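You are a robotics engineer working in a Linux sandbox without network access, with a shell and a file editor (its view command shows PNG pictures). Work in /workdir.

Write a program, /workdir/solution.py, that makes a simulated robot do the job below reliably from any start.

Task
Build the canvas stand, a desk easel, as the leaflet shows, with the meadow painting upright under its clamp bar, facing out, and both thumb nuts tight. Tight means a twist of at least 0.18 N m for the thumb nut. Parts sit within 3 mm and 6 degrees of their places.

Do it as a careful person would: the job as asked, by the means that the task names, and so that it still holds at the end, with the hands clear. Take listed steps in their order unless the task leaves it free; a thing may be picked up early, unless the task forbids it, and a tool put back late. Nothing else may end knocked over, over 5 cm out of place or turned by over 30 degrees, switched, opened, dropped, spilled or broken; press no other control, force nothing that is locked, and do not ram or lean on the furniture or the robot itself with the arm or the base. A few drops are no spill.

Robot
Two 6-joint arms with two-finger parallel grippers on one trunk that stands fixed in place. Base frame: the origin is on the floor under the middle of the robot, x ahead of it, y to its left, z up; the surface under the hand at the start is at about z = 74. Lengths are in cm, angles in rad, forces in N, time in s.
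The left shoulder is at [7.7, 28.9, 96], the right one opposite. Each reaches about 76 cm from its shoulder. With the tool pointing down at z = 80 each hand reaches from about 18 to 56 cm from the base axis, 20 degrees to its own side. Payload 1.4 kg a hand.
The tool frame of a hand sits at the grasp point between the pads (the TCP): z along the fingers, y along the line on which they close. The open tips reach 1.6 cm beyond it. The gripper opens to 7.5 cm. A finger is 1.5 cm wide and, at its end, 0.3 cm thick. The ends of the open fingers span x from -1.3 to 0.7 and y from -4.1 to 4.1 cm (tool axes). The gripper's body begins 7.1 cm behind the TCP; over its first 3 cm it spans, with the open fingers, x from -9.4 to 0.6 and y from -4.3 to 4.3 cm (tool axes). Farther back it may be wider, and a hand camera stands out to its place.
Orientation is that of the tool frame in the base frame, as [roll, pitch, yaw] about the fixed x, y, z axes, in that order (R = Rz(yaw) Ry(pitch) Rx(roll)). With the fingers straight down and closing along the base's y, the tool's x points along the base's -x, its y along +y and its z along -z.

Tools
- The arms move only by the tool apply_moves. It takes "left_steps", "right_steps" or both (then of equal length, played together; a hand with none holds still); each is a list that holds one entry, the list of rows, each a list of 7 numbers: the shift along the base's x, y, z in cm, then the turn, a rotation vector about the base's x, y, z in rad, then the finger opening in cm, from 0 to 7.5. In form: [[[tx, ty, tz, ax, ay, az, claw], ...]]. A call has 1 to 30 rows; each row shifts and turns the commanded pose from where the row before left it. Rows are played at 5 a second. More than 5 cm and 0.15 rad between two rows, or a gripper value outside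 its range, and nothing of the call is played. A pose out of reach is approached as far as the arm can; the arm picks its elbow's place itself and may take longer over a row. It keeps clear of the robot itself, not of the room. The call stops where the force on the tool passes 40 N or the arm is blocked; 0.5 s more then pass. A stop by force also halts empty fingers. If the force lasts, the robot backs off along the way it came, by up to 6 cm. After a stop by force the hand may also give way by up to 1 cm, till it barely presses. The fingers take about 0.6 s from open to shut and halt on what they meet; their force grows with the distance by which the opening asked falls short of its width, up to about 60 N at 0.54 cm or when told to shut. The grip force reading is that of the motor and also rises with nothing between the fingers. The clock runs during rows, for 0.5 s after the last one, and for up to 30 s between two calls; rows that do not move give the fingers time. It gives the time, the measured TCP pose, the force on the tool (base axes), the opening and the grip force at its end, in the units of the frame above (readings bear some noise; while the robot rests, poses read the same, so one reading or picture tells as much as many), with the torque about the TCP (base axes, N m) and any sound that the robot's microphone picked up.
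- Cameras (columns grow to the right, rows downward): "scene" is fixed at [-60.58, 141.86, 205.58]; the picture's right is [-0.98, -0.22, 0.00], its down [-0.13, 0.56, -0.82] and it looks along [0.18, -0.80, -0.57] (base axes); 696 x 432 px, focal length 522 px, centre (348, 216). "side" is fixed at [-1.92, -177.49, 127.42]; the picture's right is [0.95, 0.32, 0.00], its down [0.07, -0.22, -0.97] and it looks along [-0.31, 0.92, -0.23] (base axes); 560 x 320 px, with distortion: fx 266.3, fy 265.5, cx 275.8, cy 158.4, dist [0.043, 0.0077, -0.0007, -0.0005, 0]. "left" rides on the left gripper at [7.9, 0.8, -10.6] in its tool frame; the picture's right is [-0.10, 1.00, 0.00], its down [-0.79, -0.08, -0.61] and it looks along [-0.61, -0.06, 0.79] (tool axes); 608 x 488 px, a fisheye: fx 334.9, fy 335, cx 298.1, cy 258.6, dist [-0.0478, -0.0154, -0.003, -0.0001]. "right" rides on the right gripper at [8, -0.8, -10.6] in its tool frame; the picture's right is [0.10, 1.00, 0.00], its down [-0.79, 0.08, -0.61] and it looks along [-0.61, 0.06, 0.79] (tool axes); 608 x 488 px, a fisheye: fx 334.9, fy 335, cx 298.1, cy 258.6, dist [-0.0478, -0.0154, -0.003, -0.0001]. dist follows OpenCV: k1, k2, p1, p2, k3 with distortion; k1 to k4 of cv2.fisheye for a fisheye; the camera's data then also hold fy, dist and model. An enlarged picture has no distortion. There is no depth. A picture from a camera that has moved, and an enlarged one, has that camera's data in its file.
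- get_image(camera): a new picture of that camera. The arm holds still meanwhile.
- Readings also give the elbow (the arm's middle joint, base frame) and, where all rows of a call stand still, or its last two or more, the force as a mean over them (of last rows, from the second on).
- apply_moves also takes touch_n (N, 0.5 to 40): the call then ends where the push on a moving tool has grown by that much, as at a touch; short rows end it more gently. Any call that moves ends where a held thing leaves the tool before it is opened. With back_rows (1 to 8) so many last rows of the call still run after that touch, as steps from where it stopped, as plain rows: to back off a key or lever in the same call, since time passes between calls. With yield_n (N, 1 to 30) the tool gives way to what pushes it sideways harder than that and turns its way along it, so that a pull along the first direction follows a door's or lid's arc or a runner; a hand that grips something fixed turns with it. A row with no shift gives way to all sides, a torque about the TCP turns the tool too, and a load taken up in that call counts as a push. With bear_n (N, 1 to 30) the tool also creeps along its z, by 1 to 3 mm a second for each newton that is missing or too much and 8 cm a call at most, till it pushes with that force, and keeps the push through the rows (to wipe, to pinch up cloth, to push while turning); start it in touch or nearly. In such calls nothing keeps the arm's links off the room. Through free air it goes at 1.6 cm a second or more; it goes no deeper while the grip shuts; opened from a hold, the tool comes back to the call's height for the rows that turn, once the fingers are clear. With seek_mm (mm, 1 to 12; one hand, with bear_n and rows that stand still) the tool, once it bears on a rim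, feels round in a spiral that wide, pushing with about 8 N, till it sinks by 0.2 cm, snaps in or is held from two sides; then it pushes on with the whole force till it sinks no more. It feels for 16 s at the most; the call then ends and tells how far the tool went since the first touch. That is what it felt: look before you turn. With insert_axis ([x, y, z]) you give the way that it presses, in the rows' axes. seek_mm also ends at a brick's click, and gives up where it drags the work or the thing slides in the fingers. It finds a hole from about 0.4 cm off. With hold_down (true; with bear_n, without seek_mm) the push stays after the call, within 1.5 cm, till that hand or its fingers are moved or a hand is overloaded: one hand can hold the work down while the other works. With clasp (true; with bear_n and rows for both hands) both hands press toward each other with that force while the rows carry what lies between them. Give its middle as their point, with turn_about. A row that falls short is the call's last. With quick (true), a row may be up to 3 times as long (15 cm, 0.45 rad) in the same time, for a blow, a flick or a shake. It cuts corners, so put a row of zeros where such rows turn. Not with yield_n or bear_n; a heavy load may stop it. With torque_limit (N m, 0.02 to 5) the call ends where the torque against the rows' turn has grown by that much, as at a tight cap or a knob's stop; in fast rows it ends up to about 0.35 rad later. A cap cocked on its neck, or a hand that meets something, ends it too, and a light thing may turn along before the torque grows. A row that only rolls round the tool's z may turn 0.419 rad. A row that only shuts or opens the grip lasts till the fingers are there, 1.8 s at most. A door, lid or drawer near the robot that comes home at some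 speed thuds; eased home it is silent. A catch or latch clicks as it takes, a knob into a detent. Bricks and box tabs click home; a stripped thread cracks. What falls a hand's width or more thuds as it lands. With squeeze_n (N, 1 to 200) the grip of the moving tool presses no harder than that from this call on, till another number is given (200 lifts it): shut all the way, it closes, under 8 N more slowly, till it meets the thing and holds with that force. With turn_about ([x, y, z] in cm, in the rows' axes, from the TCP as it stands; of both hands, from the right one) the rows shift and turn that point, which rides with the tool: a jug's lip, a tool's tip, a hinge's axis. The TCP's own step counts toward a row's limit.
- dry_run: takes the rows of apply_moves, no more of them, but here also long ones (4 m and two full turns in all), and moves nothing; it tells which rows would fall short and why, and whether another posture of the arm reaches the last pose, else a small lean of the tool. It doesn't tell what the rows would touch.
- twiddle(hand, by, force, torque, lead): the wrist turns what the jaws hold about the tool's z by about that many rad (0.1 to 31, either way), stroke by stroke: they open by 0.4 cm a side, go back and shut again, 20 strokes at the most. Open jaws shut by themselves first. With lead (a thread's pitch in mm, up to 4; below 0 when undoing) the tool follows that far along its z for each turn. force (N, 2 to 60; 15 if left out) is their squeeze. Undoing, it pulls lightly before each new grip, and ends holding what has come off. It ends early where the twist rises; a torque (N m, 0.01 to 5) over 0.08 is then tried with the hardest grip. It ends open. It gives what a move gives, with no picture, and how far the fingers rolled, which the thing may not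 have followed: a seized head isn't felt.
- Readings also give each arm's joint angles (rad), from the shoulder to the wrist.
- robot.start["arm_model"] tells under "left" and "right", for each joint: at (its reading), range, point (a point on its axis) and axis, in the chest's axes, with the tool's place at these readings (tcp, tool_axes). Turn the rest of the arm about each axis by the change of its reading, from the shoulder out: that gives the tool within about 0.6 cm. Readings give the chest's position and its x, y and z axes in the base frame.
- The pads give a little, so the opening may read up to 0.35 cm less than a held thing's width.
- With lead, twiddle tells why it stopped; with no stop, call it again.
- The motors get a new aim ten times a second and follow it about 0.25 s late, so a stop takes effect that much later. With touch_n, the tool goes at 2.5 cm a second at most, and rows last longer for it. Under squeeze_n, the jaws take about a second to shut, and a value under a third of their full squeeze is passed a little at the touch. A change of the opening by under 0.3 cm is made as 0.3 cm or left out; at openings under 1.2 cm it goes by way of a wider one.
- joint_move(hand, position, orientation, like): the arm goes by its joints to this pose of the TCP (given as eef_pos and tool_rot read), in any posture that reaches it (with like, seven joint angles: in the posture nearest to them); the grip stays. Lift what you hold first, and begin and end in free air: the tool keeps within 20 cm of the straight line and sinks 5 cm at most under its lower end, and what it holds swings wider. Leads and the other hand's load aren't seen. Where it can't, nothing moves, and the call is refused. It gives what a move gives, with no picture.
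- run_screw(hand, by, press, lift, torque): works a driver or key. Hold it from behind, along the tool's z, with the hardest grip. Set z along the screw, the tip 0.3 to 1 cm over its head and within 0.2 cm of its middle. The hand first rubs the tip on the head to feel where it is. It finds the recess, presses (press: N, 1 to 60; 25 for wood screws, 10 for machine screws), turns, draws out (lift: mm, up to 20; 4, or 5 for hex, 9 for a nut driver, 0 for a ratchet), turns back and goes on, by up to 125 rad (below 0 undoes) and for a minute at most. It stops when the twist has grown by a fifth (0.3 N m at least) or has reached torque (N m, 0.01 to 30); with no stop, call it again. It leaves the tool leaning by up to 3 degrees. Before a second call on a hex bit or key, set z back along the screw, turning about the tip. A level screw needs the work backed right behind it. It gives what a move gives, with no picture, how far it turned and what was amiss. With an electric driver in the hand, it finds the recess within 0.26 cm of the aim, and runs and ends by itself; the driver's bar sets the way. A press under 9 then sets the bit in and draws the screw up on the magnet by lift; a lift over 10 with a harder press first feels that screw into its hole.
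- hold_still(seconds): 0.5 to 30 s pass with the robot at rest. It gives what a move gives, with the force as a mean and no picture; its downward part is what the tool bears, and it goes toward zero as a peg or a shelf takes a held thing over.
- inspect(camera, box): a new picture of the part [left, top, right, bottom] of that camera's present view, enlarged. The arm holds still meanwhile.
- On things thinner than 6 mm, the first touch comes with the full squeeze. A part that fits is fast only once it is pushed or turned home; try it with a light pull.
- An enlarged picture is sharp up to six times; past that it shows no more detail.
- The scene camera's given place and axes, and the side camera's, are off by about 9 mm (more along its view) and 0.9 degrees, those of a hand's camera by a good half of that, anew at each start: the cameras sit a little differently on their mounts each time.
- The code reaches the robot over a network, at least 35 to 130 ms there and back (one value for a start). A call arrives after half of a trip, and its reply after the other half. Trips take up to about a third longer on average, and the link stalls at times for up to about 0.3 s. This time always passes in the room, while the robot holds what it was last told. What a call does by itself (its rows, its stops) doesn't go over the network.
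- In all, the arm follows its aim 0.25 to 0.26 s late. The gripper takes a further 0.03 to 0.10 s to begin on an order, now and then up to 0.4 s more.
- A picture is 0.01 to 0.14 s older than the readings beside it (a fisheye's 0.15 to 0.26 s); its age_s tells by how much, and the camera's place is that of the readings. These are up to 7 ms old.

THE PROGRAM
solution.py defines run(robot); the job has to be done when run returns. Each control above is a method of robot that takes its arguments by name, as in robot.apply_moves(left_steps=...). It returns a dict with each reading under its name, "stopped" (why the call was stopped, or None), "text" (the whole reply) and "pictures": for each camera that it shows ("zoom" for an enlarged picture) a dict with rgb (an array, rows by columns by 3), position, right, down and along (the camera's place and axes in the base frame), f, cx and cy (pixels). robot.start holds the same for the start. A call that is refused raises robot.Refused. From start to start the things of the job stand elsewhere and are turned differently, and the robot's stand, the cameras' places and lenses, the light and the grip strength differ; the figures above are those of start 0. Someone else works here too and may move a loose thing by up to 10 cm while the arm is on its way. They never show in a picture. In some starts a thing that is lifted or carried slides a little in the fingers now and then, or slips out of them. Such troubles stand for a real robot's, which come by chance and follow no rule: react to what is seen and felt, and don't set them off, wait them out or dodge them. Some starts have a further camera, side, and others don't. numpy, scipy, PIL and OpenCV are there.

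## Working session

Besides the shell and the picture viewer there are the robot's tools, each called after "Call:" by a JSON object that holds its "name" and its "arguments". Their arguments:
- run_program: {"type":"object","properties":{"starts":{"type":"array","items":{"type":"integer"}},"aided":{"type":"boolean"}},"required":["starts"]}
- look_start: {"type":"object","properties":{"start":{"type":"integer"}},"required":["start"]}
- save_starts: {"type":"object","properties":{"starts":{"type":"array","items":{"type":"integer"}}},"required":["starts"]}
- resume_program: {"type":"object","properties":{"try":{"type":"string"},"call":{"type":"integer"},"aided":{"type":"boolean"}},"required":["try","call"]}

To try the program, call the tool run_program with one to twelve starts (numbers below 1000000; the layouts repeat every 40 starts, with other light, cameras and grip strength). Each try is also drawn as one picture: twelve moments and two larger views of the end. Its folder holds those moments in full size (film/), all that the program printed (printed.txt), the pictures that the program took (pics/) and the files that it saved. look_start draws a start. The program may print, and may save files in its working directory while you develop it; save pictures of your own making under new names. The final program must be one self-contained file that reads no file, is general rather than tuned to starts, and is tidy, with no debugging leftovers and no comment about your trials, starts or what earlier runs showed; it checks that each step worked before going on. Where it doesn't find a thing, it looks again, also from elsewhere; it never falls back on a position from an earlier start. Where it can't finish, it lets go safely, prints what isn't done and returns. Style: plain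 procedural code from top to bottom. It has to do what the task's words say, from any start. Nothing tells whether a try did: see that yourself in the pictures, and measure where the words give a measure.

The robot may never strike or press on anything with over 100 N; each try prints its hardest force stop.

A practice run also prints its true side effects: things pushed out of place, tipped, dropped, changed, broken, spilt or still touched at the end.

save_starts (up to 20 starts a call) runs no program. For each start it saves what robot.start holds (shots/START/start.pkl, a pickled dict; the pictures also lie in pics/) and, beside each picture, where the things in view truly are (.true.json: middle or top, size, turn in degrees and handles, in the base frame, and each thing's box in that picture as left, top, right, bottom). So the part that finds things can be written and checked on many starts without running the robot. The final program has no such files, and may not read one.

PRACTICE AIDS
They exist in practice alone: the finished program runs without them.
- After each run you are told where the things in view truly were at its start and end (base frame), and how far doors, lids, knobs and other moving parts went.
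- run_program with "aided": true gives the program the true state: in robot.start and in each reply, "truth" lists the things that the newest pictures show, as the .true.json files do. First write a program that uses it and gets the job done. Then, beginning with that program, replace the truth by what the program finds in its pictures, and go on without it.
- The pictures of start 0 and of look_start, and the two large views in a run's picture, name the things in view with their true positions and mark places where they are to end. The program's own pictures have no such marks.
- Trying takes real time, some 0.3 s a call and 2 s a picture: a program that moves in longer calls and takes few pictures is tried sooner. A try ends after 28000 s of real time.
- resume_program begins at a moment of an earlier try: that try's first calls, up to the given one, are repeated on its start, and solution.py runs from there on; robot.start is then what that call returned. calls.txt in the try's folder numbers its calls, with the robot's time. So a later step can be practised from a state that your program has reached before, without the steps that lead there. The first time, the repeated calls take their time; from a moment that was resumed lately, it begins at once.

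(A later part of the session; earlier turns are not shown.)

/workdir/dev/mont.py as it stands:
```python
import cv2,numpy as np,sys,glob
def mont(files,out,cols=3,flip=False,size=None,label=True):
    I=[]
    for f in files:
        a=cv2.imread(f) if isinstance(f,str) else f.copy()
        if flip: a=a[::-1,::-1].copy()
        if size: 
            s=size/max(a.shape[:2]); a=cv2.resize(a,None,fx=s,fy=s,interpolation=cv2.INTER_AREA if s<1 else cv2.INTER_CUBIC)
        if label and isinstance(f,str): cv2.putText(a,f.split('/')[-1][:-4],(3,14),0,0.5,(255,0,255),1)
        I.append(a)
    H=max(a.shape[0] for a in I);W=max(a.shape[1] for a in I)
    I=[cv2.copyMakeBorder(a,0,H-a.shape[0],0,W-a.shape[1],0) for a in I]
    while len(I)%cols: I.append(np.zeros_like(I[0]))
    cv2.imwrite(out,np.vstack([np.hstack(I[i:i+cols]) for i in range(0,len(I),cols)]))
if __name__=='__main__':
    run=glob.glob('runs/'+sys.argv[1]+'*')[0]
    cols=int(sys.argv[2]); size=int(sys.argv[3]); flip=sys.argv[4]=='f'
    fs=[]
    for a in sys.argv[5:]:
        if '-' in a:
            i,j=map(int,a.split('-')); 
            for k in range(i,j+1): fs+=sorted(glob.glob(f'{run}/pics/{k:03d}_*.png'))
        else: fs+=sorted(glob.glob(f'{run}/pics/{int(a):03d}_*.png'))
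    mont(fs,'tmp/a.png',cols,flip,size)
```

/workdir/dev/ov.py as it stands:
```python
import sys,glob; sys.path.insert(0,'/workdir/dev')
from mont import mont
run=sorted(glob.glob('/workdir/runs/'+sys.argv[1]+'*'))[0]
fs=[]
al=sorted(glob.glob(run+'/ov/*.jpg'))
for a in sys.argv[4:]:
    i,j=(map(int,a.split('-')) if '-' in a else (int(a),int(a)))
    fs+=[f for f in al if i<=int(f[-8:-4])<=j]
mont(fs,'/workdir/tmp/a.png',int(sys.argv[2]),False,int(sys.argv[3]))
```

Call:
{"name": "run_program", "arguments": {"starts": [14,16,6,1,17,21,25,2,3,4,5,7], "aided": true}}

```text
start 14: the program ran to its end; ended at 1475 s after 819 calls; force stops 0; side effects: none; picture: runs/027_start14/film.png
truly, at the start (base frame, cm): easel base middle [51.2, -4.4, 77.2], turned -90.0 degrees; easel upright middle [43.8, 11.7, 74.6], turned -94.0 degrees; easel upright middle [41.4, 18.6, 74.6], turned -82.0 degrees; easel ledge middle [46.9, 44.3, 75.0], turned 151.0 degrees; back rail middle [35.9, -16.4, 74.9], turned -98.0 degrees; clamp bar middle [50.6, -27.4, 75.0], turned 180.0 degrees; head rail middle [45.5, -46.0, 74.6], turned -158.0 degrees; poppy meadow painting middle [69.5, -23.1, 81.3], turned -88.0 degrees; small brush cup middle [38.4, 32.4, 76.1], turned -20.0 degrees; thumb nut middle [69.5, -1.2, 74.7], turned -109.0 degrees; thumb nut middle [30.8, 5.3, 74.7], turned 15.0 degrees; canvas rest middle [69.5, -23.1, 75.4], turned -88.0 degrees
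truly, at the end (base frame, cm): easel base middle [40.5, -12.3, 77.2], turned 112.0 degrees; easel upright middle [38.7, -19.5, 88.0], turned -67.0 degrees; easel upright middle [34.1, -8.5, 88.0], turned -68.0 degrees; easel ledge middle [38.9, -12.9, 81.5], turned 112.0 degrees; back rail middle [36.1, -14.1, 89.3], turned -68.0 degrees; clamp bar middle [36.1, -14.1, 94.9], turned 112.0 degrees; head rail middle [34.4, -14.8, 97.6], turned 112.0 degrees; poppy meadow painting middle [38.3, -13.2, 88.3], turned 112.0 degrees; small brush cup middle [42.9, -3.2, 78.3], turned -46.0 degrees; thumb nut middle [31.9, -9.4, 98.9], turned -19.0 degrees; thumb nut middle [36.5, -20.4, 98.9], turned -168.0 degrees
[368] Setback: the ledge does not go onto its place.
[672] The nut 1 is tightened to about 0.38 N m.
[789] The nut 2 is tightened to about 0.35 N m.
[819] The stand is built.
calls 819 clock 1475.2 real 2670

start 16: the program ran to its end; ended at 2203 s after 1163 calls; force stops 0; side effects: none; picture: runs/027_start16/film.png
truly, at the start (base frame, cm): easel base middle [52.2, 2.3, 77.2], turned 87.0 degrees; easel upright middle [54.6, 17.2, 74.6], turned -94.0 degrees; easel upright middle [48.8, 22.9, 74.6], turned -89.0 degrees; easel ledge middle [42.7, 39.2, 75.0], turned 89.0 degrees; back rail middle [50.3, -22.2, 74.9], turned -94.0 degrees; clamp bar middle [44.1, -36.3, 75.0], turned 0.0 degrees; head rail middle [73.9, -34.8, 74.6], turned 79.0 degrees; poppy meadow painting middle [58.5, -27.0, 81.3], turned -77.0 degrees; small brush cup middle [57.8, 31.5, 76.1], turned -152.0 degrees; thumb nut middle [65.4, 2.4, 74.7], turned -15.0 degrees; thumb nut middle [38.3, 5.1, 74.7], turned -61.0 degrees
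truly, at the end (base frame, cm): easel base middle [43.3, -15.2, 77.2], turned 92.0 degrees; easel upright middle [38.7, -9.4, 88.0], turned 92.0 degrees; easel upright middle [39.1, -21.4, 88.0], turned -88.0 degrees; easel ledge middle [41.6, -15.3, 81.5], turned 92.0 degrees; back rail middle [38.5, -15.4, 89.3], turned -88.0 degrees; clamp bar middle [38.6, -15.4, 94.9], turned 92.0 degrees; head rail middle [36.7, -15.4, 97.6], turned 92.0 degrees; poppy meadow painting middle [40.9, -15.5, 88.3], turned 92.0 degrees; small brush cup middle [48.8, -7.6, 78.3], turned 135.0 degrees; thumb nut middle [36.3, -9.5, 98.9], turned -115.0 degrees; thumb nut middle [36.7, -21.4, 98.9], turned 101.0 degrees
[111] Setback: no free way was found for the left hand.
[113] Setback: no free way was found for the left hand.
[115] Setback: no free way was found for the left hand.
[117] Setback: no free way was found for the left hand.
[219] Setback: no free way was found for the left hand.
[222] Setback: no free way was found for the left hand.
[505] Setback: the head rail is out of reach.
[658] Setback: no suitable grip was found for the head rail.
[869] The nut 1 is tightened to about 0.30 N m.
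[1077] The nut 2 is tightened to about 0.34 N m.
[1081] Setback: the cup is not where it was.
[1163] The stand is built.
calls 1163 clock 2203.2 real 3588

start 6: the program crashed; ended at 3660 s after 1593 calls; force stops 0; side effects: none; picture: runs/027_start6/film.png
truly, at the start (base frame, cm): easel base middle [53.6, 3.8, 77.2], turned -109.0 degrees; easel upright middle [50.4, 21.7, 74.6], turned -88.0 degrees; easel upright middle [45.4, 29.0, 74.6], turned -94.0 degrees; easel ledge middle [59.0, 40.7, 75.0], turned 11.0 degrees; back rail middle [37.0, -2.3, 74.9], turned 77.0 degrees; clamp bar middle [76.7, -14.3, 75.0], turned 81.0 degrees; head rail middle [50.9, -30.0, 74.6], turned -86.0 degrees; poppy meadow painting middle [58.2, -23.1, 81.3], turned -80.0 degrees; small brush cup middle [34.5, 52.9, 76.1], turned -111.0 degrees; thumb nut middle [40.8, -21.2, 74.7], turned 49.0 degrees; thumb nut middle [41.5, 34.9, 74.7], turned -176.0 degrees; canvas rest middle [58.2, -23.1, 75.4], turned -80.0 degrees
truly, at the end (base frame, cm): easel base middle [40.4, 22.2, 77.2], turned 88.0 degrees; easel upright middle [35.8, 16.4, 88.0], turned -92.0 degrees; easel upright middle [36.3, 28.4, 88.0], turned -92.0 degrees; easel ledge middle [38.7, 22.3, 81.5], turned 88.0 degrees; back rail middle [35.7, 22.4, 89.3], turned 88.0 degrees; clamp bar middle [72.3, -12.8, 75.0], turned 92.0 degrees; head rail middle [50.9, -30.0, 74.6], turned -86.0 degrees; poppy meadow painting middle [38.1, 22.2, 88.3], turned 88.0 degrees; small brush cup middle [34.5, 52.9, 76.1], turned -111.0 degrees; thumb nut middle [40.8, -21.2, 74.7], turned 49.0 degrees; thumb nut middle [41.5, 34.9, 74.7], turned -176.0 degrees; canvas rest middle [56.5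, -23.5, 75.4], turned -69.0 degrees
e grip was found for the clamp bar.
[907] Setback: no suitable grip was found for the clamp bar.
[1076] Setback: no suitable grip was found for the clamp bar.
[1246] Setback: no suitable grip was found for the clamp bar.
[1415] Setback: no suitable grip was found for the clamp bar.
calls 1593 clock 3659.9 real 4501
Traceback (most recent call last):
  File "solution.py", line 2365, in run
    try: _run(Proxy(robot))
         ~~~~^^^^^^^^^^^^^^
  File "solution.py", line 2267, in run
    persist(build, name)
    ~~~~~~~^^^^^^^^^^^^^
  File "solution.py", line 2244, in persist
    return step(*arguments)
  File "solution.py", line 2254, in build
    mount(name)
    ~~~~~^^^^^^
  File "solution.py", line 2351, in g
    try: r=f(*a,**k)
           ~^^^^^^^^
  File "solution.py", line 2114, in mount
    present(name)
    ~~~~~~~^^^^^^
  File "solution.py", line 2351, in g
    try: r=f(*a,**k)
           ~^^^^^^^^
  File "solution.py", line 2069, in present
    fetch(name, use)
    ~~~~~^^^^^^^^^^^
  File "solution.py", line 2351, in g
    try: r=f(*a,**k)
           ~^^^^^^^^
  File "solution.py", line 1704, in fetch
    find(name)
    ~~~~^^^^^^
  File "solution.py", line 2351, in g
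    try: r=f(*a,**k)
           ~^^^^^^^^
  File "solution.py", line 1476, in find
    pic = view(middle_of(name), min(15 + form_of(name).reach / 2, 24))
  File "solution.py", line 2351, in g
    try: r=f(*a,**k)
           ~^^^^^^^^
  File "solution.py", line 1463, in view
    set_claw(hand, 7.5)
    ~~~~~~~~^^^^^^^^^^^
  File "solution.py", line 2380, in set_claw
    _set_claw(hand,o,*a); dbg(f'  claw {hand} {o:.2f} ->',S.arm[hand].opening,S.reply[hand+'_grasp_force'])
    ~~~~~~~~~^^^^^^^^^^^
  File "solution.py", line 1363, in set_claw
    play(hand, np.zeros((1, 6)), squeeze_n=squeeze)
    ~~~~^^^^^^^^^^^^^^^^^^^^^^^^^^^^^^^^^^^^^^^^^^^
  File "solution.py", line 1291, in play
    reply = note(S.robot.apply_moves(**{hand + "_steps": [rows[first:first + 30]]}, **options))
                 ~~~~~~~~~~~~~~~~~~~^^^^^^^^^^^^^^^^^^^^^^^^^^^^^^^^^^^^^^^^^^^^^^^^^^^^^^^^^^
  File "solution.py", line 2293, in call
    if time.time()-D.t0>LIMIT: raise SystemError('dev time limit')
                               ^^^^^^^^^^^^^^^^^^^^^^^^^^^^^^^^^^^
SystemError: dev time limit

start 1: the program ran to its end; ended at 1759 s after 1000 calls; force stops 2, the hardest at 48 N; side effects: none; picture: runs/027_start1/film.png
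truly, at the start (base frame, cm): easel base middle [47.0, -7.3, 77.2], turned -97.0 degrees; easel upright middle [49.0, 10.0, 74.6], turned -100.0 degrees; easel upright middle [44.8, 18.1, 74.6], turned -82.0 degrees; easel ledge middle [21.9, 25.5, 75.0], turned 89.0 degrees; back rail middle [26.4, -19.9, 74.9], turned -22.0 degrees; clamp bar middle [32.0, -29.0, 75.0], turned 0.0 degrees; head rail middle [32.3, -41.3, 74.6], turned 152.0 degrees; poppy meadow painting middle [53.0, -33.2, 81.3], turned -80.0 degrees; small brush cup middle [51.4, 34.1, 76.1], turned -89.0 degrees; thumb nut middle [28.6, 23.5, 74.7], turned -38.0 degrees; thumb nut middle [33.3, -1.6, 74.7], turned 122.0 degrees; canvas rest middle [53.0, -33.2, 75.4], turned -80.0 degrees
truly, at the end (base frame, cm): 
[65] Setback: no free way was found for the left hand.
[284] Setback: the fingers did not close on the ledge.
[301] Setback: the fingers did not close on the ledge.
[308] Setback: the ledge is not where it was.
[323] Setback: the left hand was stopped: stopped in row 21 (left hand): the force on the tool passed its limit at 44 N (the readings are from after the stop) (hand on the other arm); the commanded pose is now the measured one.
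[327] Setback: the left hand was stopped: stopped in row 8 (left hand): the force on the tool passed its limit at 48 N (the readings are from after the stop) (hand on the other arm); the commanded pose is now the measured one.
[383] Setback: the back rail left the fingers.
[613] Setback: the painting does not go onto its place.
[752] Setback: the nut 1 left the fingers.
[772] Setback: the nut 1 left the fingers.
[910] Setback: no suitable grip was found for the nut 1.
[937] Setback: no suitable grip was found for the nut 1.
[957] Setback: the left hand does not get to the nut 1.
[972] Setback: no suitable grip was found for the nut 1.
[992] Setback: no free way was found for the left hand.
[994] Giving up: there were too many setbacks.
[1000] Not done: nut 1, nut 2, cup.
calls 1000 clock 1759.4 real 3107

start 17: the program ran to its end; ended at 591 s after 395 calls; force stops 0; side effects: none; picture: runs/027_start17/film.png
truly, at the start (base frame, cm): easel base middle [62.4, -8.4, 77.2], turned -97.0 degrees; easel upright middle [57.3, 7.6, 74.6], turned -92.0 degrees; easel upright middle [58.5, 12.0, 74.6], turned -90.0 degrees; easel ledge middle [54.6, 21.1, 75.0], turned 22.0 degrees; back rail middle [49.8, -26.2, 74.9], turned 21.0 degrees; clamp bar middle [46.8, -36.5, 75.0], turned 0.0 degrees; head rail middle [52.3, -47.8, 74.6], turned 125.0 degrees; poppy meadow painting middle [74.1, -34.0, 81.3], turned -113.0 degrees; small brush cup middle [52.0, 34.0, 76.1], turned 103.0 degrees; thumb nut middle [42.9, -12.7, 74.7], turned 143.0 degrees; thumb nut middle [42.5, 0.8, 74.7], turned -180.0 degrees
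truly, at the end (base frame, cm): easel base middle [62.4, -8.4, 77.2], turned -97.0 degrees; easel upright middle [57.3, 7.6, 74.6], turned -92.0 degrees; easel upright middle [58.5, 12.0, 74.6], turned -90.0 degrees; easel ledge middle [54.6, 21.1, 75.0], turned 22.0 degrees; back rail middle [49.8, -26.2, 74.9], turned 21.0 degrees; clamp bar middle [46.8, -36.5, 75.0], turned 0.0 degrees; head rail middle [52.3, -47.8, 74.6], turned 125.0 degrees; poppy meadow painting middle [74.1, -34.0, 81.3], turned -113.0 degrees; small brush cup middle [52.0, 34.0, 76.1], turned 103.0 degrees; thumb nut middle [42.9, -12.7, 74.7], turned 143.0 degrees; thumb nut middle [42.5, 0.8, 74.7], turned -180.0 degrees
[79] Setback: the base was not found.
[132] Setback: the base was not found.
[185] Setback: the base was not found.
[237] Setback: the base was not found.
[289] Setback: the base was not found.
[341] Setback: the base was not found.
[393] Setback: the base was not found.
[393] Giving up: there were too many setbacks.
[395] Not done: upright 1, upright 2, ledge, back rail, painting, clamp bar, head rail, nut 1, nut 2, cup.
calls 395 clock 591.5 real 952

start 21: the program ran to its end; ended at 1495 s after 799 calls; force stops 0; side effects: none; picture: runs/027_start21/film.png
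truly, at the start (base frame, cm): easel base middle [50.0, 14.1, 77.2], turned 86.0 degrees; easel upright middle [46.6, 28.2, 74.6], turned -90.0 degrees; easel upright middle [43.8, 33.8, 74.6], turned -89.0 degrees; easel ledge middle [50.9, 51.9, 75.0], turned 68.0 degrees; back rail middle [68.4, 7.0, 74.9], turned 49.0 degrees; clamp bar middle [42.2, -13.5, 75.0], turned -5.0 degrees; head rail middle [35.2, -29.1, 74.6], turned 119.0 degrees; poppy meadow painting middle [58.5, -12.6, 81.3], turned -97.0 degrees; small brush cup middle [35.6, 42.1, 76.1], turned 105.0 degrees; thumb nut middle [37.3, 10.5, 74.7], turned 157.0 degrees; thumb nut middle [38.4, -5.7, 74.7], turned -174.0 degrees; canvas rest middle [58.5, -12.6, 75.4], turned -97.0 degrees
truly, at the end (base frame, cm): easel base middle [40.6, 10.7, 77.2], turned 67.0 degrees; easel upright middle [34.2, 6.9, 88.0], turned -112.0 degrees; easel upright middle [38.8, 17.9, 88.0], turned -113.0 degrees; easel ledge middle [39.0, 11.4, 81.5], turned 67.0 degrees; back rail middle [36.2, 12.6, 89.3], turned 67.0 degrees; clamp bar middle [36.2, 12.5, 94.9], turned 67.0 degrees; head rail middle [34.5, 13.3, 97.6], turned -113.0 degrees; poppy meadow painting middle [38.4, 11.5, 88.3], turned 67.0 degrees; small brush cup middle [48.8, 15.5, 78.3], turned -19.0 degrees; thumb nut middle [32.0, 7.8, 98.9], turned -101.0 degrees; thumb nut middle [36.6, 18.8, 98.9], turned -118.0 degrees
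[554] Setback: the nut 1 left the fingers.
[565] Setback: the nut 1 is not where it was.
[669] The nut 1 is tightened to about 0.39 N m.
[772] The nut 2 is tightened to about 0.43 N m.
[799] The stand is built.
calls 799 clock 1495.3 real 2647

start 25: the program did not end by itself; ended at 80 s after 28 calls; force stops 0; side effects: none; picture: runs/027_start25/film.png
truly, at the start (base frame, cm): easel base middle [47.1, -2.7, 77.2], turned -91.0 degrees; easel upright middle [47.5, 13.8, 74.6], turned -91.0 degrees; easel upright middle [43.8, 18.8, 74.6], turned -85.0 degrees; easel ledge middle [41.7, 31.9, 75.0], turned 27.0 degrees; back rail middle [32.0, -36.8, 74.9], turned -153.0 degrees; clamp bar middle [41.9, -22.0, 75.0], turned 10.0 degrees; head rail middle [26.9, -16.9, 74.6], turned 84.0 degrees; poppy meadow painting middle [61.3, -23.8, 81.3], turned -93.0 degrees; small brush cup middle [36.1, 44.5, 76.1], turned 19.0 degrees; thumb nut middle [32.6, 10.0, 74.7], turned 107.0 degrees; thumb nut middle [69.3, -1.1, 74.7], turned -2.0 degrees; canvas rest middle [61.3, -23.8, 75.4], turned -93.0 degrees
truly, at the end (base frame, cm): easel base middle [47.1, -2.7, 77.2], turned -91.0 degrees; easel upright middle [47.5, 13.8, 74.6], turned -91.0 degrees; easel upright middle [43.8, 18.8, 74.6], turned -85.0 degrees; easel ledge middle [41.7, 31.9, 75.0], turned 27.0 degrees; back rail middle [32.0, -36.8, 74.9], turned -153.0 degrees; clamp bar middle [41.9, -22.0, 75.0], turned 10.0 degrees; head rail middle [26.9, -16.9, 74.6], turned 84.0 degrees; poppy meadow painting middle [61.3, -23.8, 81.3], turned -93.0 degrees; small brush cup middle [36.1, 44.5, 76.1], turned 19.0 degrees; thumb nut middle [32.6, 10.0, 74.7],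 turned 107.0 degrees; thumb nut middle [69.3, -1.1, 74.7], turned -2.0 degrees; canvas rest middle [61.3, -23.8, 75.4], turned -93.0 degrees

start 2: the program ran to its end; ended at 1640 s after 1366 calls; force stops 0; side effects: none; picture: runs/027_start2/film.png
truly, at the start (base frame, cm): easel base middle [55.3, -7.8, 77.2], turned -90.0 degrees; easel upright middle [52.0, 7.3, 74.6], turned -93.0 degrees; easel upright middle [50.5, 11.8, 74.6], turned -89.0 degrees; easel ledge middle [45.6, 24.6, 75.0], turned -153.0 degrees; back rail middle [51.1, -54.8, 74.9], turned 165.0 degrees; clamp bar middle [55.5, -34.5, 75.0], turned 3.0 degrees; head rail middle [50.4, -28.2, 74.6], turned 3.0 degrees; poppy meadow painting middle [76.7, -26.1, 81.3], turned -90.0 degrees; small brush cup middle [39.6, 36.8, 76.1], turned 67.0 degrees; thumb nut middle [65.8, -22.3, 74.7], turned -160.0 degrees; thumb nut middle [42.1, -18.4, 74.7], turned -167.0 degrees
truly, at the end (base frame, cm): easel base middle [42.6, -13.7, 77.2], turned 86.0 degrees; easel upright middle [38.5, -7.3, 88.0], turned -94.0 degrees; easel upright middle [37.8, -19.3, 88.0], turned -94.0 degrees; easel ledge middle [40.8, -13.5, 81.5], turned 86.0 degrees; back rail middle [37.8, -13.3, 89.3], turned -94.0 degrees; clamp bar middle [55.5, -34.5, 75.0], turned 3.0 degrees; head rail middle [50.4, -28.2, 74.6], turned 3.0 degrees; poppy meadow painting middle [36.6, -52.5, 80.5], turned -74.0 degrees; small brush cup middle [39.6, 36.8, 76.1], turned 67.0 degrees; thumb nut middle [65.8, -22.3, 74.7], turned -160.0 degrees; thumb nut middle [37.6, -38.8, 74.7], turned -46.0 degrees
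[53] Setback: the base is not where it was.
[533] Setback: the painting does not go onto its place.
[669] Setback: the painting does not go onto its place.
[797] Setback: the painting does not go onto its place.
[936] Setback: the painting does not go onto its place.
[1076] Setback: the painting does not go onto its place.
[1212] Setback: the painting does not go onto its place.
[1353] Setback: the painting does not go onto its place.
[1354] Giving up: there were too many setbacks.
[1366] Not done: painting, clamp bar, head rail, nut 1, nut 2, cup.
calls 1366 clock 1640.4 real 3331

start 3: the program ran to its end; ended at 1884 s after 1091 calls; force stops 0; side effects: none; picture: runs/027_start3/film.png
truly, at the start (base frame, cm): easel base middle [46.3, -13.8, 77.2], turned -89.0 degrees; easel upright middle [42.6, 1.7, 74.6], turned -89.0 degrees; easel upright middle [37.3, 8.5, 74.6], turned -95.0 degrees; easel ledge middle [31.9, 28.8, 75.0], turned 92.0 degrees; back rail middle [41.8, -29.5, 74.9], turned -178.0 degrees; clamp bar middle [46.1, -38.8, 75.0], turned -12.0 degrees; head rail middle [37.4, -51.1, 74.6], turned -36.0 degrees; poppy meadow painting middle [63.0, -33.4, 81.3], turned -121.0 degrees; small brush cup middle [48.3, 20.8, 76.1], turned 24.0 degrees; thumb nut middle [27.5, -24.2, 74.7], turned -127.0 degrees; thumb nut middle [33.6, -7.3, 74.7], turned 155.0 degrees; canvas rest middle [63.0, -33.4, 75.4], turned -121.0 degrees
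truly, at the end (base frame, cm): easel base middle [49.9, -11.8, 77.2], turned 105.0 degrees; easel upright middle [44.0, -7.1, 88.0], turned -75.0 degrees; easel upright middle [47.1, -18.7, 88.0], turned 105.0 degrees; easel ledge middle [48.2, -12.2, 81.5], turned 105.0 degrees; back rail middle [45.2, -13.0, 89.3], turned 105.0 degrees; clamp bar middle [45.3, -13.0, 94.9], turned 105.0 degrees; head rail middle [43.4, -13.4, 97.6], turned 105.0 degrees; poppy meadow painting middle [47.5, -12.2, 88.3], turned 105.0 degrees; small brush cup middle [53.5, -3.0, 78.3], turned -16.0 degrees; thumb nut middle [41.8, -7.7, 98.9], turned -128.0 degrees; thumb nut middle [44.8, -19.3, 98.9], turned 104.0 degrees
[29] Setback: no free way was found for the right hand.
[380] Setback: no free way was found for the right hand.
[684] The nut 1 is tightened to about 0.32 N m.
[1045] The nut 2 is tightened to about 0.37 N m.
[1091] The stand is built.
calls 1091 clock 1883.6 real 3297

start 4: the program ran to its end; ended at 1178 s after 639 calls; force stops 0; side effects: none; picture: runs/027_start4/film.png
truly, at the start (base frame, cm): easel base middle [54.1, -7.6, 77.2], turned 84.0 degrees; easel upright middle [39.3, 8.7, 74.6], turned -97.0 degrees; easel upright middle [38.7, 17.8, 74.6], turned -95.0 degrees; easel ledge middle [41.9, 26.3, 75.0], turned 5.0 degrees; back rail middle [30.8, -47.8, 74.9], turned -42.0 degrees; clamp bar middle [33.2, -25.8, 75.0], turned -163.0 degrees; head rail middle [34.3, -35.5, 74.6], turned -3.0 degrees; poppy meadow painting middle [55.5, -34.1, 81.3], turned -64.0 degrees; small brush cup middle [42.0, 40.3, 76.1], turned 2.0 degrees; thumb nut middle [31.9, -17.4, 74.7], turned 97.0 degrees; thumb nut middle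 [32.3, -7.6, 74.7], turned 28.0 degrees; canvas rest middle [55.5, -34.1, 75.4], turned -64.0 degrees
truly, at the end (base frame, cm): easel base middle [47.8, -11.7, 77.2], turned 111.0 degrees; easel upright middle [45.8, -18.8, 88.0], turned -70.0 degrees; easel upright middle [41.6, -7.6, 88.0], turned -70.0 degrees; easel ledge middle [46.2, -12.3, 81.5], turned 111.0 degrees; back rail middle [43.3, -13.4, 89.3], turned -69.0 degrees; clamp bar middle [43.4, -13.4, 94.9], turned 111.0 degrees; head rail middle [41.6, -14.0, 97.6], turned -69.0 degrees; poppy meadow painting middle [45.6, -12.4, 88.3], turned 111.0 degrees; small brush cup middle [50.5, -2.6, 78.3], turned -148.0 degrees; thumb nut middle [39.4, -8.5, 98.9], turned 99.0 degrees; thumb nut middle [43.6, -19.7, 98.9], turned -131.0 degrees; canvas rest middle [55.5, -34.1, 75.4], turned -64.0 degrees
[479] The nut 1 is tightened to about 0.32 N m.
[608] The nut 2 is tightened to about 0.36 N m.
[639] The stand is built.
calls 639 clock 1178.2 real 2125

start 5: the program ran to its end; ended at 1893 s after 1178 calls; force stops 0; side effects: none; picture: runs/027_start5/film.png
truly, at the start (base frame, cm): easel base middle [50.6, -4.4, 77.2], turned 97.0 degrees; easel upright middle [45.9, 11.9, 74.6], turned -85.0 degrees; easel upright middle [53.5, 17.0, 74.6], turned -90.0 degrees; easel ledge middle [43.1, 35.7, 75.0], turned 91.0 degrees; back rail middle [50.9, -20.3, 74.9], turned -2.0 degrees; clamp bar middle [52.2, -31.1, 75.0], turned 179.0 degrees; head rail middle [53.0, -50.1, 74.6], turned -23.0 degrees; poppy meadow painting middle [73.0, -20.8, 81.3], turned -119.0 degrees; small brush cup middle [56.1, 21.8, 76.1], turned 101.0 degrees; thumb nut middle [36.5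, 6.2, 74.7], turned 164.0 degrees; thumb nut middle [34.9, 22.9, 74.7], turned -146.0 degrees
truly, at the end (base frame, cm): easel base middle [42.4, -14.0, 77.2], turned 90.0 degrees; easel upright middle [37.9, -8.1, 88.0], turned -90.0 degrees; easel upright middle [38.0, -20.0, 88.0], turned -90.0 degrees; easel ledge middle [40.7, -14.0, 81.5], turned 90.0 degrees; back rail middle [37.6, -14.0, 89.3], turned 90.0 degrees; clamp bar middle [37.7, -14.0, 94.9], turned 90.0 degrees; head rail middle [35.7, -14.0, 97.6], turned 90.0 degrees; poppy meadow painting middle [40.0, -14.0, 88.3], turned 90.0 degrees; small brush cup middle [48.1, -6.4, 78.3], turned 30.0 degrees; thumb nut middle [35.6, -20.0, 98.9], turned -22.0 degrees; thumb nut middle [35.6, -8.1, 98.9], turned 16.0 degrees
[212] Setback: the upright 1 does not go onto its place.
[334] Setback: the upright 1 does not go onto its place.
[628] Setback: no free way was found for the right hand.
[658] Setback: no free way was found for the right hand.
[965] The nut 1 is tightened to about 0.32 N m.
[1150] The nut 2 is tightened to about 0.33 N m.
[1178] The stand is built.
calls 1178 clock 1893.1 real 3432

start 7: the program ran to its end; ended at 1435 s after 783 calls; force stops 0; side effects: none; picture: runs/027_start7/film.png
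truly, at the start (base frame, cm): easel base middle [47.7, -0.1, 77.2], turned -95.0 degrees; easel upright middle [49.9, 16.2, 74.6], turned -92.0 degrees; easel upright middle [45.2, 22.3, 74.6], turned -82.0 degrees; easel ledge middle [40.4, 33.5, 75.0], turned 158.0 degrees; back rail middle [50.5, -17.3, 74.9], turned 0.0 degrees; clamp bar middle [43.7, -26.5, 75.0], turned 4.0 degrees; head rail middle [46.6, -43.1, 74.6], turned 0.0 degrees; poppy meadow painting middle [59.4, -30.5, 81.3], turned -53.0 degrees; small brush cup middle [58.0, 35.3, 76.1], turned -82.0 degrees; thumb nut middle [28.9, -17.1, 74.7], turned -177.0 degrees; thumb nut middle [32.3, 16.3, 74.7], turned -174.0 degrees; canvas rest middle [59.4, -30.5, 75.4], turned -53.0 degrees
truly, at the end (base frame, cm): easel base middle [40.5, -8.6, 77.2], turned 115.0 degrees; easel upright middle [39.0, -15.9, 88.0], turned 115.0 degrees; easel upright middle [34.0, -5.1, 88.0], turned -65.0 degrees; easel ledge middle [38.9, -9.3, 81.5], turned 115.0 degrees; back rail middle [36.1, -10.6, 89.3], turned 115.0 degrees; clamp bar middle [36.2, -10.6, 95.2], turned 115.0 degrees; head rail middle [34.4, -11.4, 97.6], turned -65.0 degrees; poppy meadow painting middle [38.5, -9.9, 88.3], turned 115.0 degrees; small brush cup middle [42.5, 0.6, 78.3], turned 174.0 degrees; thumb nut middle [31.8, -6.1, 98.9], turned 27.0 degrees; thumb nut middle [36.8, -16.9, 98.9], turned -11.0 degrees
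[214] Setback: no free way was found for the left hand.
[515] Setback: no free way was found for the right hand.
[620] The nut 1 is tightened to about 0.31 N m.
[750] The nut 2 is tightened to about 0.33 N m.
[783] The stand is built.
calls 783 clock 1435.2 real 2621
```

```bash
cd /workdir; free -m; ls runs/027_start25; tail -5 runs/027_start25/dbg.txt | cut -c1-200; tail -3 runs/027_start25/printed.txt; tail -3 runs/027_start25/calls.txt; df -h /workdir | tail -1; cat /sys/fs/cgroup/memory.max /sys/fs/cgroup/memory.peak /sys/fs/cgroup/memory.events 2>/dev/null
```

```text
               total        used        free      shared  buff/cache   available
Mem:            3984         360        3645          13         205        3624
Swap:              0           0           0
calls.txt
ck_0.pkl
ck_28.pkl
dbg.txt
film
film.png
ov
pics
printed.txt
solution.py
st
start.pkl
[  28   80.1] < find nut 1  0.0s
[  28   80.1] > find nut 2
[  28   80.1] < find nut 2  0.0s
[  28   80.1] > find cup
[  28   80.1] < find cup  0.0s
26 73.9 s get_image
27 80.1 s apply_moves
28 80.2 s get_image
/dev/vda        252G   10G   72G  13% /
```

```bash
cd /workdir && grep -h "discover base" runs/027_start17/dbg.txt | head -8 | cut -c1-150; grep -h "absorb" runs/027_start17/dbg.txt | head -16 | cut -c1-220; python3 dev/ov.py 027_start17 4 400 3-28
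```

```text
[   5    9.6]   discover base True [-0.  0.  1.] base:(1.3,-1.1,-0.0)
[  23   73.9]   discover base True [-0.  0.  1.] base:(0.1,1.2,-0.0)
[  25   84.7]   discover base True [-0. -0.  1.] base:(-1.8,1.2,-0.0)
[  27   95.8]   discover base True [-0. -0.  1.] base:(-0.5,0.6,-0.0)
[   5    9.6] absorb left   0.0s
[   7   19.9] absorb left  leaflet=0.30/3.32 base=0.73/3.79 painting=0.68/4.56 rest=0.83/4.80 ledge=0.80/3.18 clamp bar=0.87/4.26 upright 1=0.63/3.34 upright 2=0.54/3.42 back rail=0.96/4.11 cup=0.76/2.95 nut 1=0.78/3.32 
[   9   25.7] absorb left  leaflet=0.56/0.91 base=0.62/1.13 painting=0.81/1.45 rest=0.72/1.51 ledge=0.82/0.94 clamp bar=0.22/1.53 upright 1=0.54/0.90 upright 2=0.94/1.05 back rail=0.76/1.62 cup=0.65/0.57 nut 1=0.75/1.33 
[  11   31.7] absorb left  leaflet=0.46/0.63 base=0.77/2.07 painting=0.90/3.40 rest=0.32/2.27 ledge=0.93/1.52 clamp bar=0.91/2.31 upright 1=0.70/1.93 upright 2=0.70/5.18 back rail=0.97/1.99 nut 1=0.31/1.32 nut 2=0.12/1.5
[  13   40.2] absorb left  leaflet=0.67/1.92 base=0.57/1.03 painting=0.42/1.31 ledge=0.62/0.88 upright 1=0.83/0.95 upright 2=0.83/0.95 cup=0.69/0.72 nut 1=0.53/0.60 0.5s
[  15   46.7] absorb left  leaflet=0.19/1.07 base=0.60/0.63 painting=0.74/0.58 rest=0.76/0.74 ledge=0.80/0.64 clamp bar=0.81/0.64 upright 1=0.52/0.62 upright 2=0.57/0.62 back rail=0.89/0.57 cup=0.61/0.71 nut 1=0.48/0.41 
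[  17   53.2] absorb right  leaflet=0.60/5.95 base=0.72/3.51 painting=0.73/4.26 rest=0.79/3.23 ledge=0.75/4.30 clamp bar=0.94/2.41 upright 1=0.84/4.15 upright 2=0.83/4.15 back rail=0.96/2.61 cup=0.28/4.70 nut 1=0.84/2.89
[  19   58.6] absorb right  leaflet=0.09/1.94 base=0.75/3.88 painting=0.87/4.27 rest=0.15/2.88 ledge=0.72/4.27 clamp bar=0.96/3.55 upright 1=0.84/1.61 upright 2=0.84/1.61 back rail=0.97/3.69 cup=0.01/1.20 nut 1=0.85/3.95
[  21   65.9] absorb right  leaflet=0.73/2.67 base=0.70/3.09 painting=0.57/0.74 rest=0.05/0.77 ledge=0.21/0.37 clamp bar=0.23/0.68 upright 1=0.54/0.19 upright 2=0.53/0.19 back rail=0.86/3.14 nut 1=0.80/3.04 nut 2=0.91/3.
[  23   73.9] absorb right  leaflet=0.66/2.03 base=0.09/0.62 painting=0.05/0.72 ledge=0.55/0.77 upright 1=0.84/0.68 upright 2=0.84/0.68 back rail=0.00/0.61 nut 1=0.00/0.66 nut 2=0.00/0.63 3.1s
[  25   84.7] absorb right  leaflet=0.91/3.01 base=0.17/0.74 painting=0.79/2.93 rest=0.70/4.18 ledge=0.31/0.97 clamp bar=0.47/0.77 upright 1=0.37/0.88 upright 2=0.35/0.88 back rail=0.05/0.73 nut 1=0.00/0.82 nut 2=0.81/5.
[  27   95.8] absorb right  leaflet=0.71/1.44 painting=0.47/1.13 rest=0.70/0.97 ledge=0.70/1.74 upright 1=0.52/0.71 upright 2=0.52/0.71 back rail=0.94/1.70 nut 2=0.83/2.19 base=0.30/0.87 4.1s
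```

View /workdir/tmp/a.png

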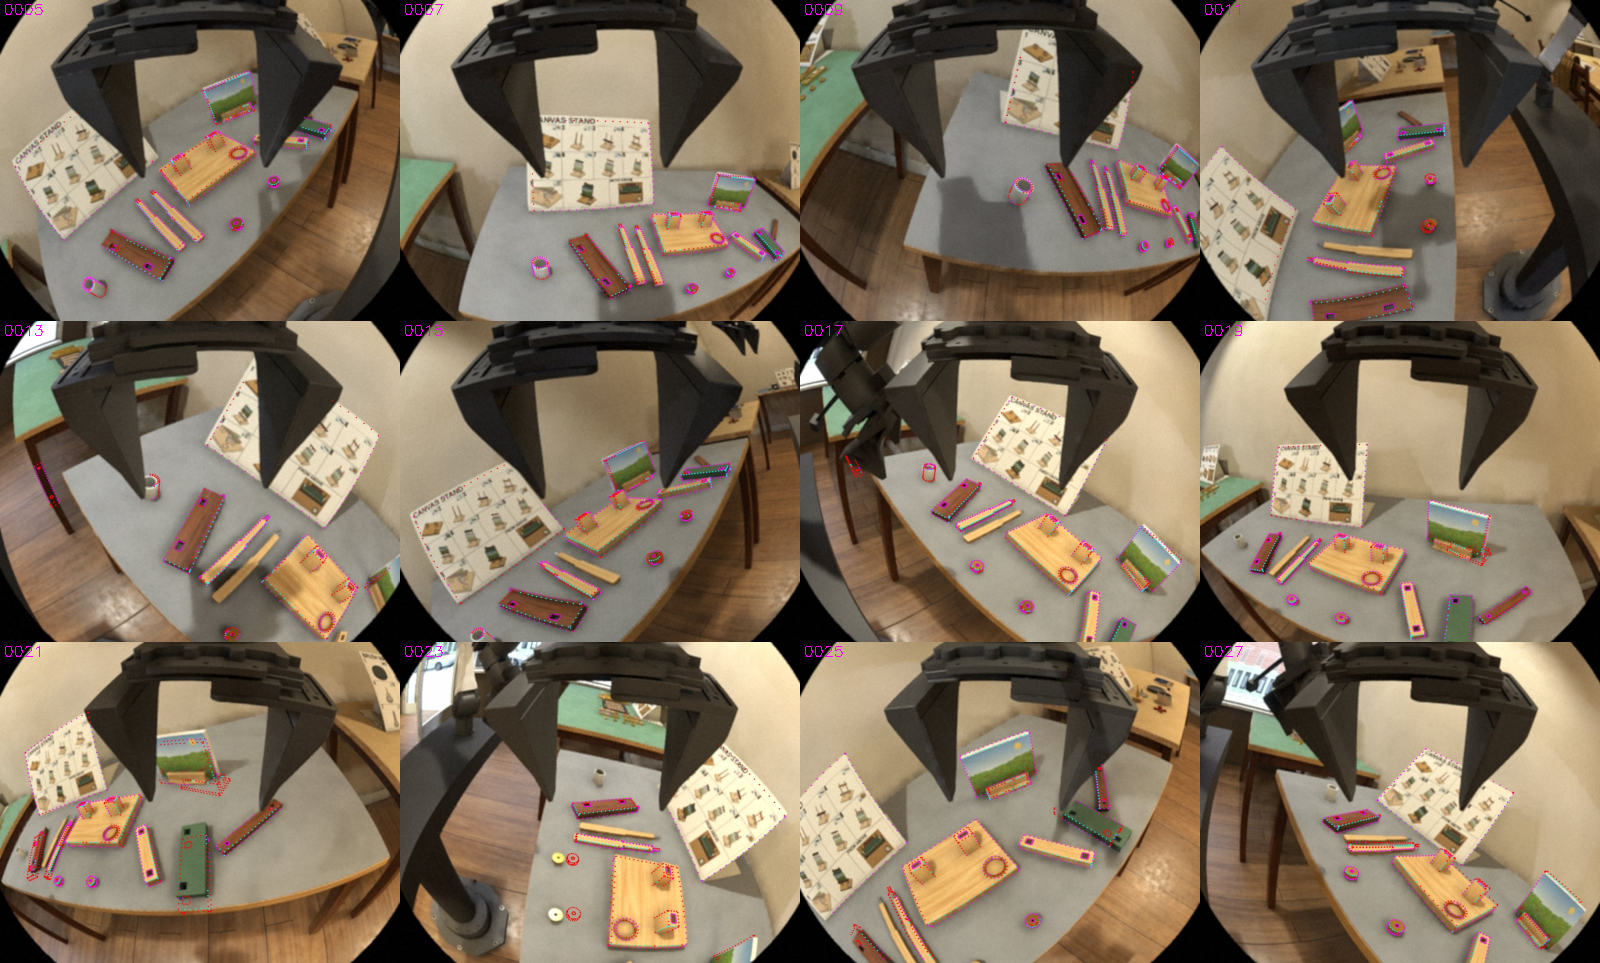

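```bash
cd /workdir && dmesg 2>/dev/null | grep -i -e oom -e "killed process" | tail -3 | cut -c1-220; grep -h "discover" runs/027_start17/dbg.txt | head -42 | cut -c1-110; sed -n 1,400p runs/027_start17/dbg.txt | grep -A30 "^\[  28" | cut -c1-170 | head -24
```

```text
[   5    9.6]   discover leaflet True [0. 0. 1.] 
[   5    9.6]   discover base True [-0.  0.  1.] base:(1.3,-1.1,-0.0)
[   5    9.6]   discover painting True [0. 0. 1.] painting:(-0.6,-0.7,-0.0)
[   5    9.6]   discover ledge True [-0. -0.  1.] ledge:(2.0,-0.5,0.0)
[   5    9.6]   discover clamp bar True [0. 0. 1.] clamp bar:(-0.4,0.8,-0.0)
[   5    9.6]   discover upright 1 True [-0. -1.  0.] upright 1:(2.4,-1.0,-0.0)
[   5    9.6]   discover upright 2 True [ 0. -1.  0.] upright 2:(2.0,-1.1,-0.0)
[   5    9.6]   discover back rail True [ 0. -0.  1.] back rail:(0.0,-0.3,-0.0)
[   5    9.6]   discover head rail False  
[   5    9.6]   discover cup True [-0. -0.  1.] cup:(3.2,-0.2,0.0)
[   5    9.6]   discover nut 1 True [0. 0. 1.] nut 1:(1.0,-0.4,-0.0)
[   5    9.6]   discover nut 2 True [-0. -0.  1.] nut 2:(0.4,-0.2,-0.0)
[   7   19.9]   discover leaflet True [-0.  0.  1.] 
[   7   19.9]   discover upright 2 False  upright 2:(1.8,-1.5,-0.0)
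[   7   19.9]   discover head rail False  
[   9   25.7]   discover head rail False  
[  11   31.7]   discover head rail False  
[  11   31.7]   discover nut 2 True [-0. -0.  1.] nut 2:(0.4,-1.9,-0.0)
[  13   40.2]   discover head rail True [0. 0. 1.] head rail:(-19.4,99.4,-0.0)
[  13   40.2]   discover nut 2 False  nut 2:(0.4,-1.7,-0.0)
[  15   46.7]   discover head rail False  head rail:(-19.4,99.3,-0.0)
[  17   53.2]   discover head rail False  
[  19   58.6]   discover leaflet True [-0. -0.  1.] 
[  19   58.6]   discover head rail True [-0. -0.  1.] head rail:(-1.5,1.5,-0.0)
[  19   58.6]   discover cup False  
[  21   65.9]   discover cup False  
[  23   73.9]   discover base True [-0.  0.  1.] base:(0.1,1.2,-0.0)
[  23   73.9]   discover cup False  
[  23   73.9]   discover nut 1 False  nut 1:(3.4,2.7,-0.0)
[  23   73.9]   discover nut 2 False  nut 2:(3.0,2.7,0.0)
[  25   84.7]   discover base True [-0. -0.  1.] base:(-1.8,1.2,-0.0)
[  25   84.7]   discover back rail True [ 0. -0.  1.] back rail:(-2.9,1.7,-0.0)
[  25   84.7]   discover cup False  
[  25   84.7]   discover nut 1 False  
[  27   95.8]   discover base True [-0. -0.  1.] base:(-0.5,0.6,-0.0)
[  27   95.8]   discover cup False  
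[  27   95.8]   discover nut 1 True [-0.  0.  1.] nut 1:(-0.4,1.0,-0.0)
[  28  100.6]   claw right 7.50 -> 7.5 0.1
[  29  102.0]   claw left 7.50 -> 7.5 0.3
[  29  102.0] < view   9.7s
[  29  102.0] > view 
[  30  103.3]   claw right 7.50 -> 7.5 0.0
[  31  104.6]   claw left 7.50 -> 7.5 0.2
[  31  104.6] < view   4.6s
[  31  104.6] > view 
[  32  105.9]   claw left 7.50 -> 7.5 0.0
[  33  107.2]   claw right 7.50 -> 7.5 0.0
[  33  107.2] < view   3.4s
[  33  107.2] > view 
[  34  108.5]   claw right 7.50 -> 7.5 0.1
[  35  109.7]   claw left 7.50 -> 7.5 0.1
[  35  109.7] < view   2.7s
[  35  109.7] > view 
[  36  111.1]   claw right 7.50 -> 7.5 0.1
[  37  112.4]   claw left 7.50 -> 7.5 0.1
[  37  112.4] < view   4.7s
[  37  112.4] > view 
[  38  113.9]   claw right 7.50 -> 7.5 0.2
[  39  115.1]   claw left 7.50 -> 7.5 0.0
[  39  115.1] < view   3.1s
[  39  115.1] > view 
```

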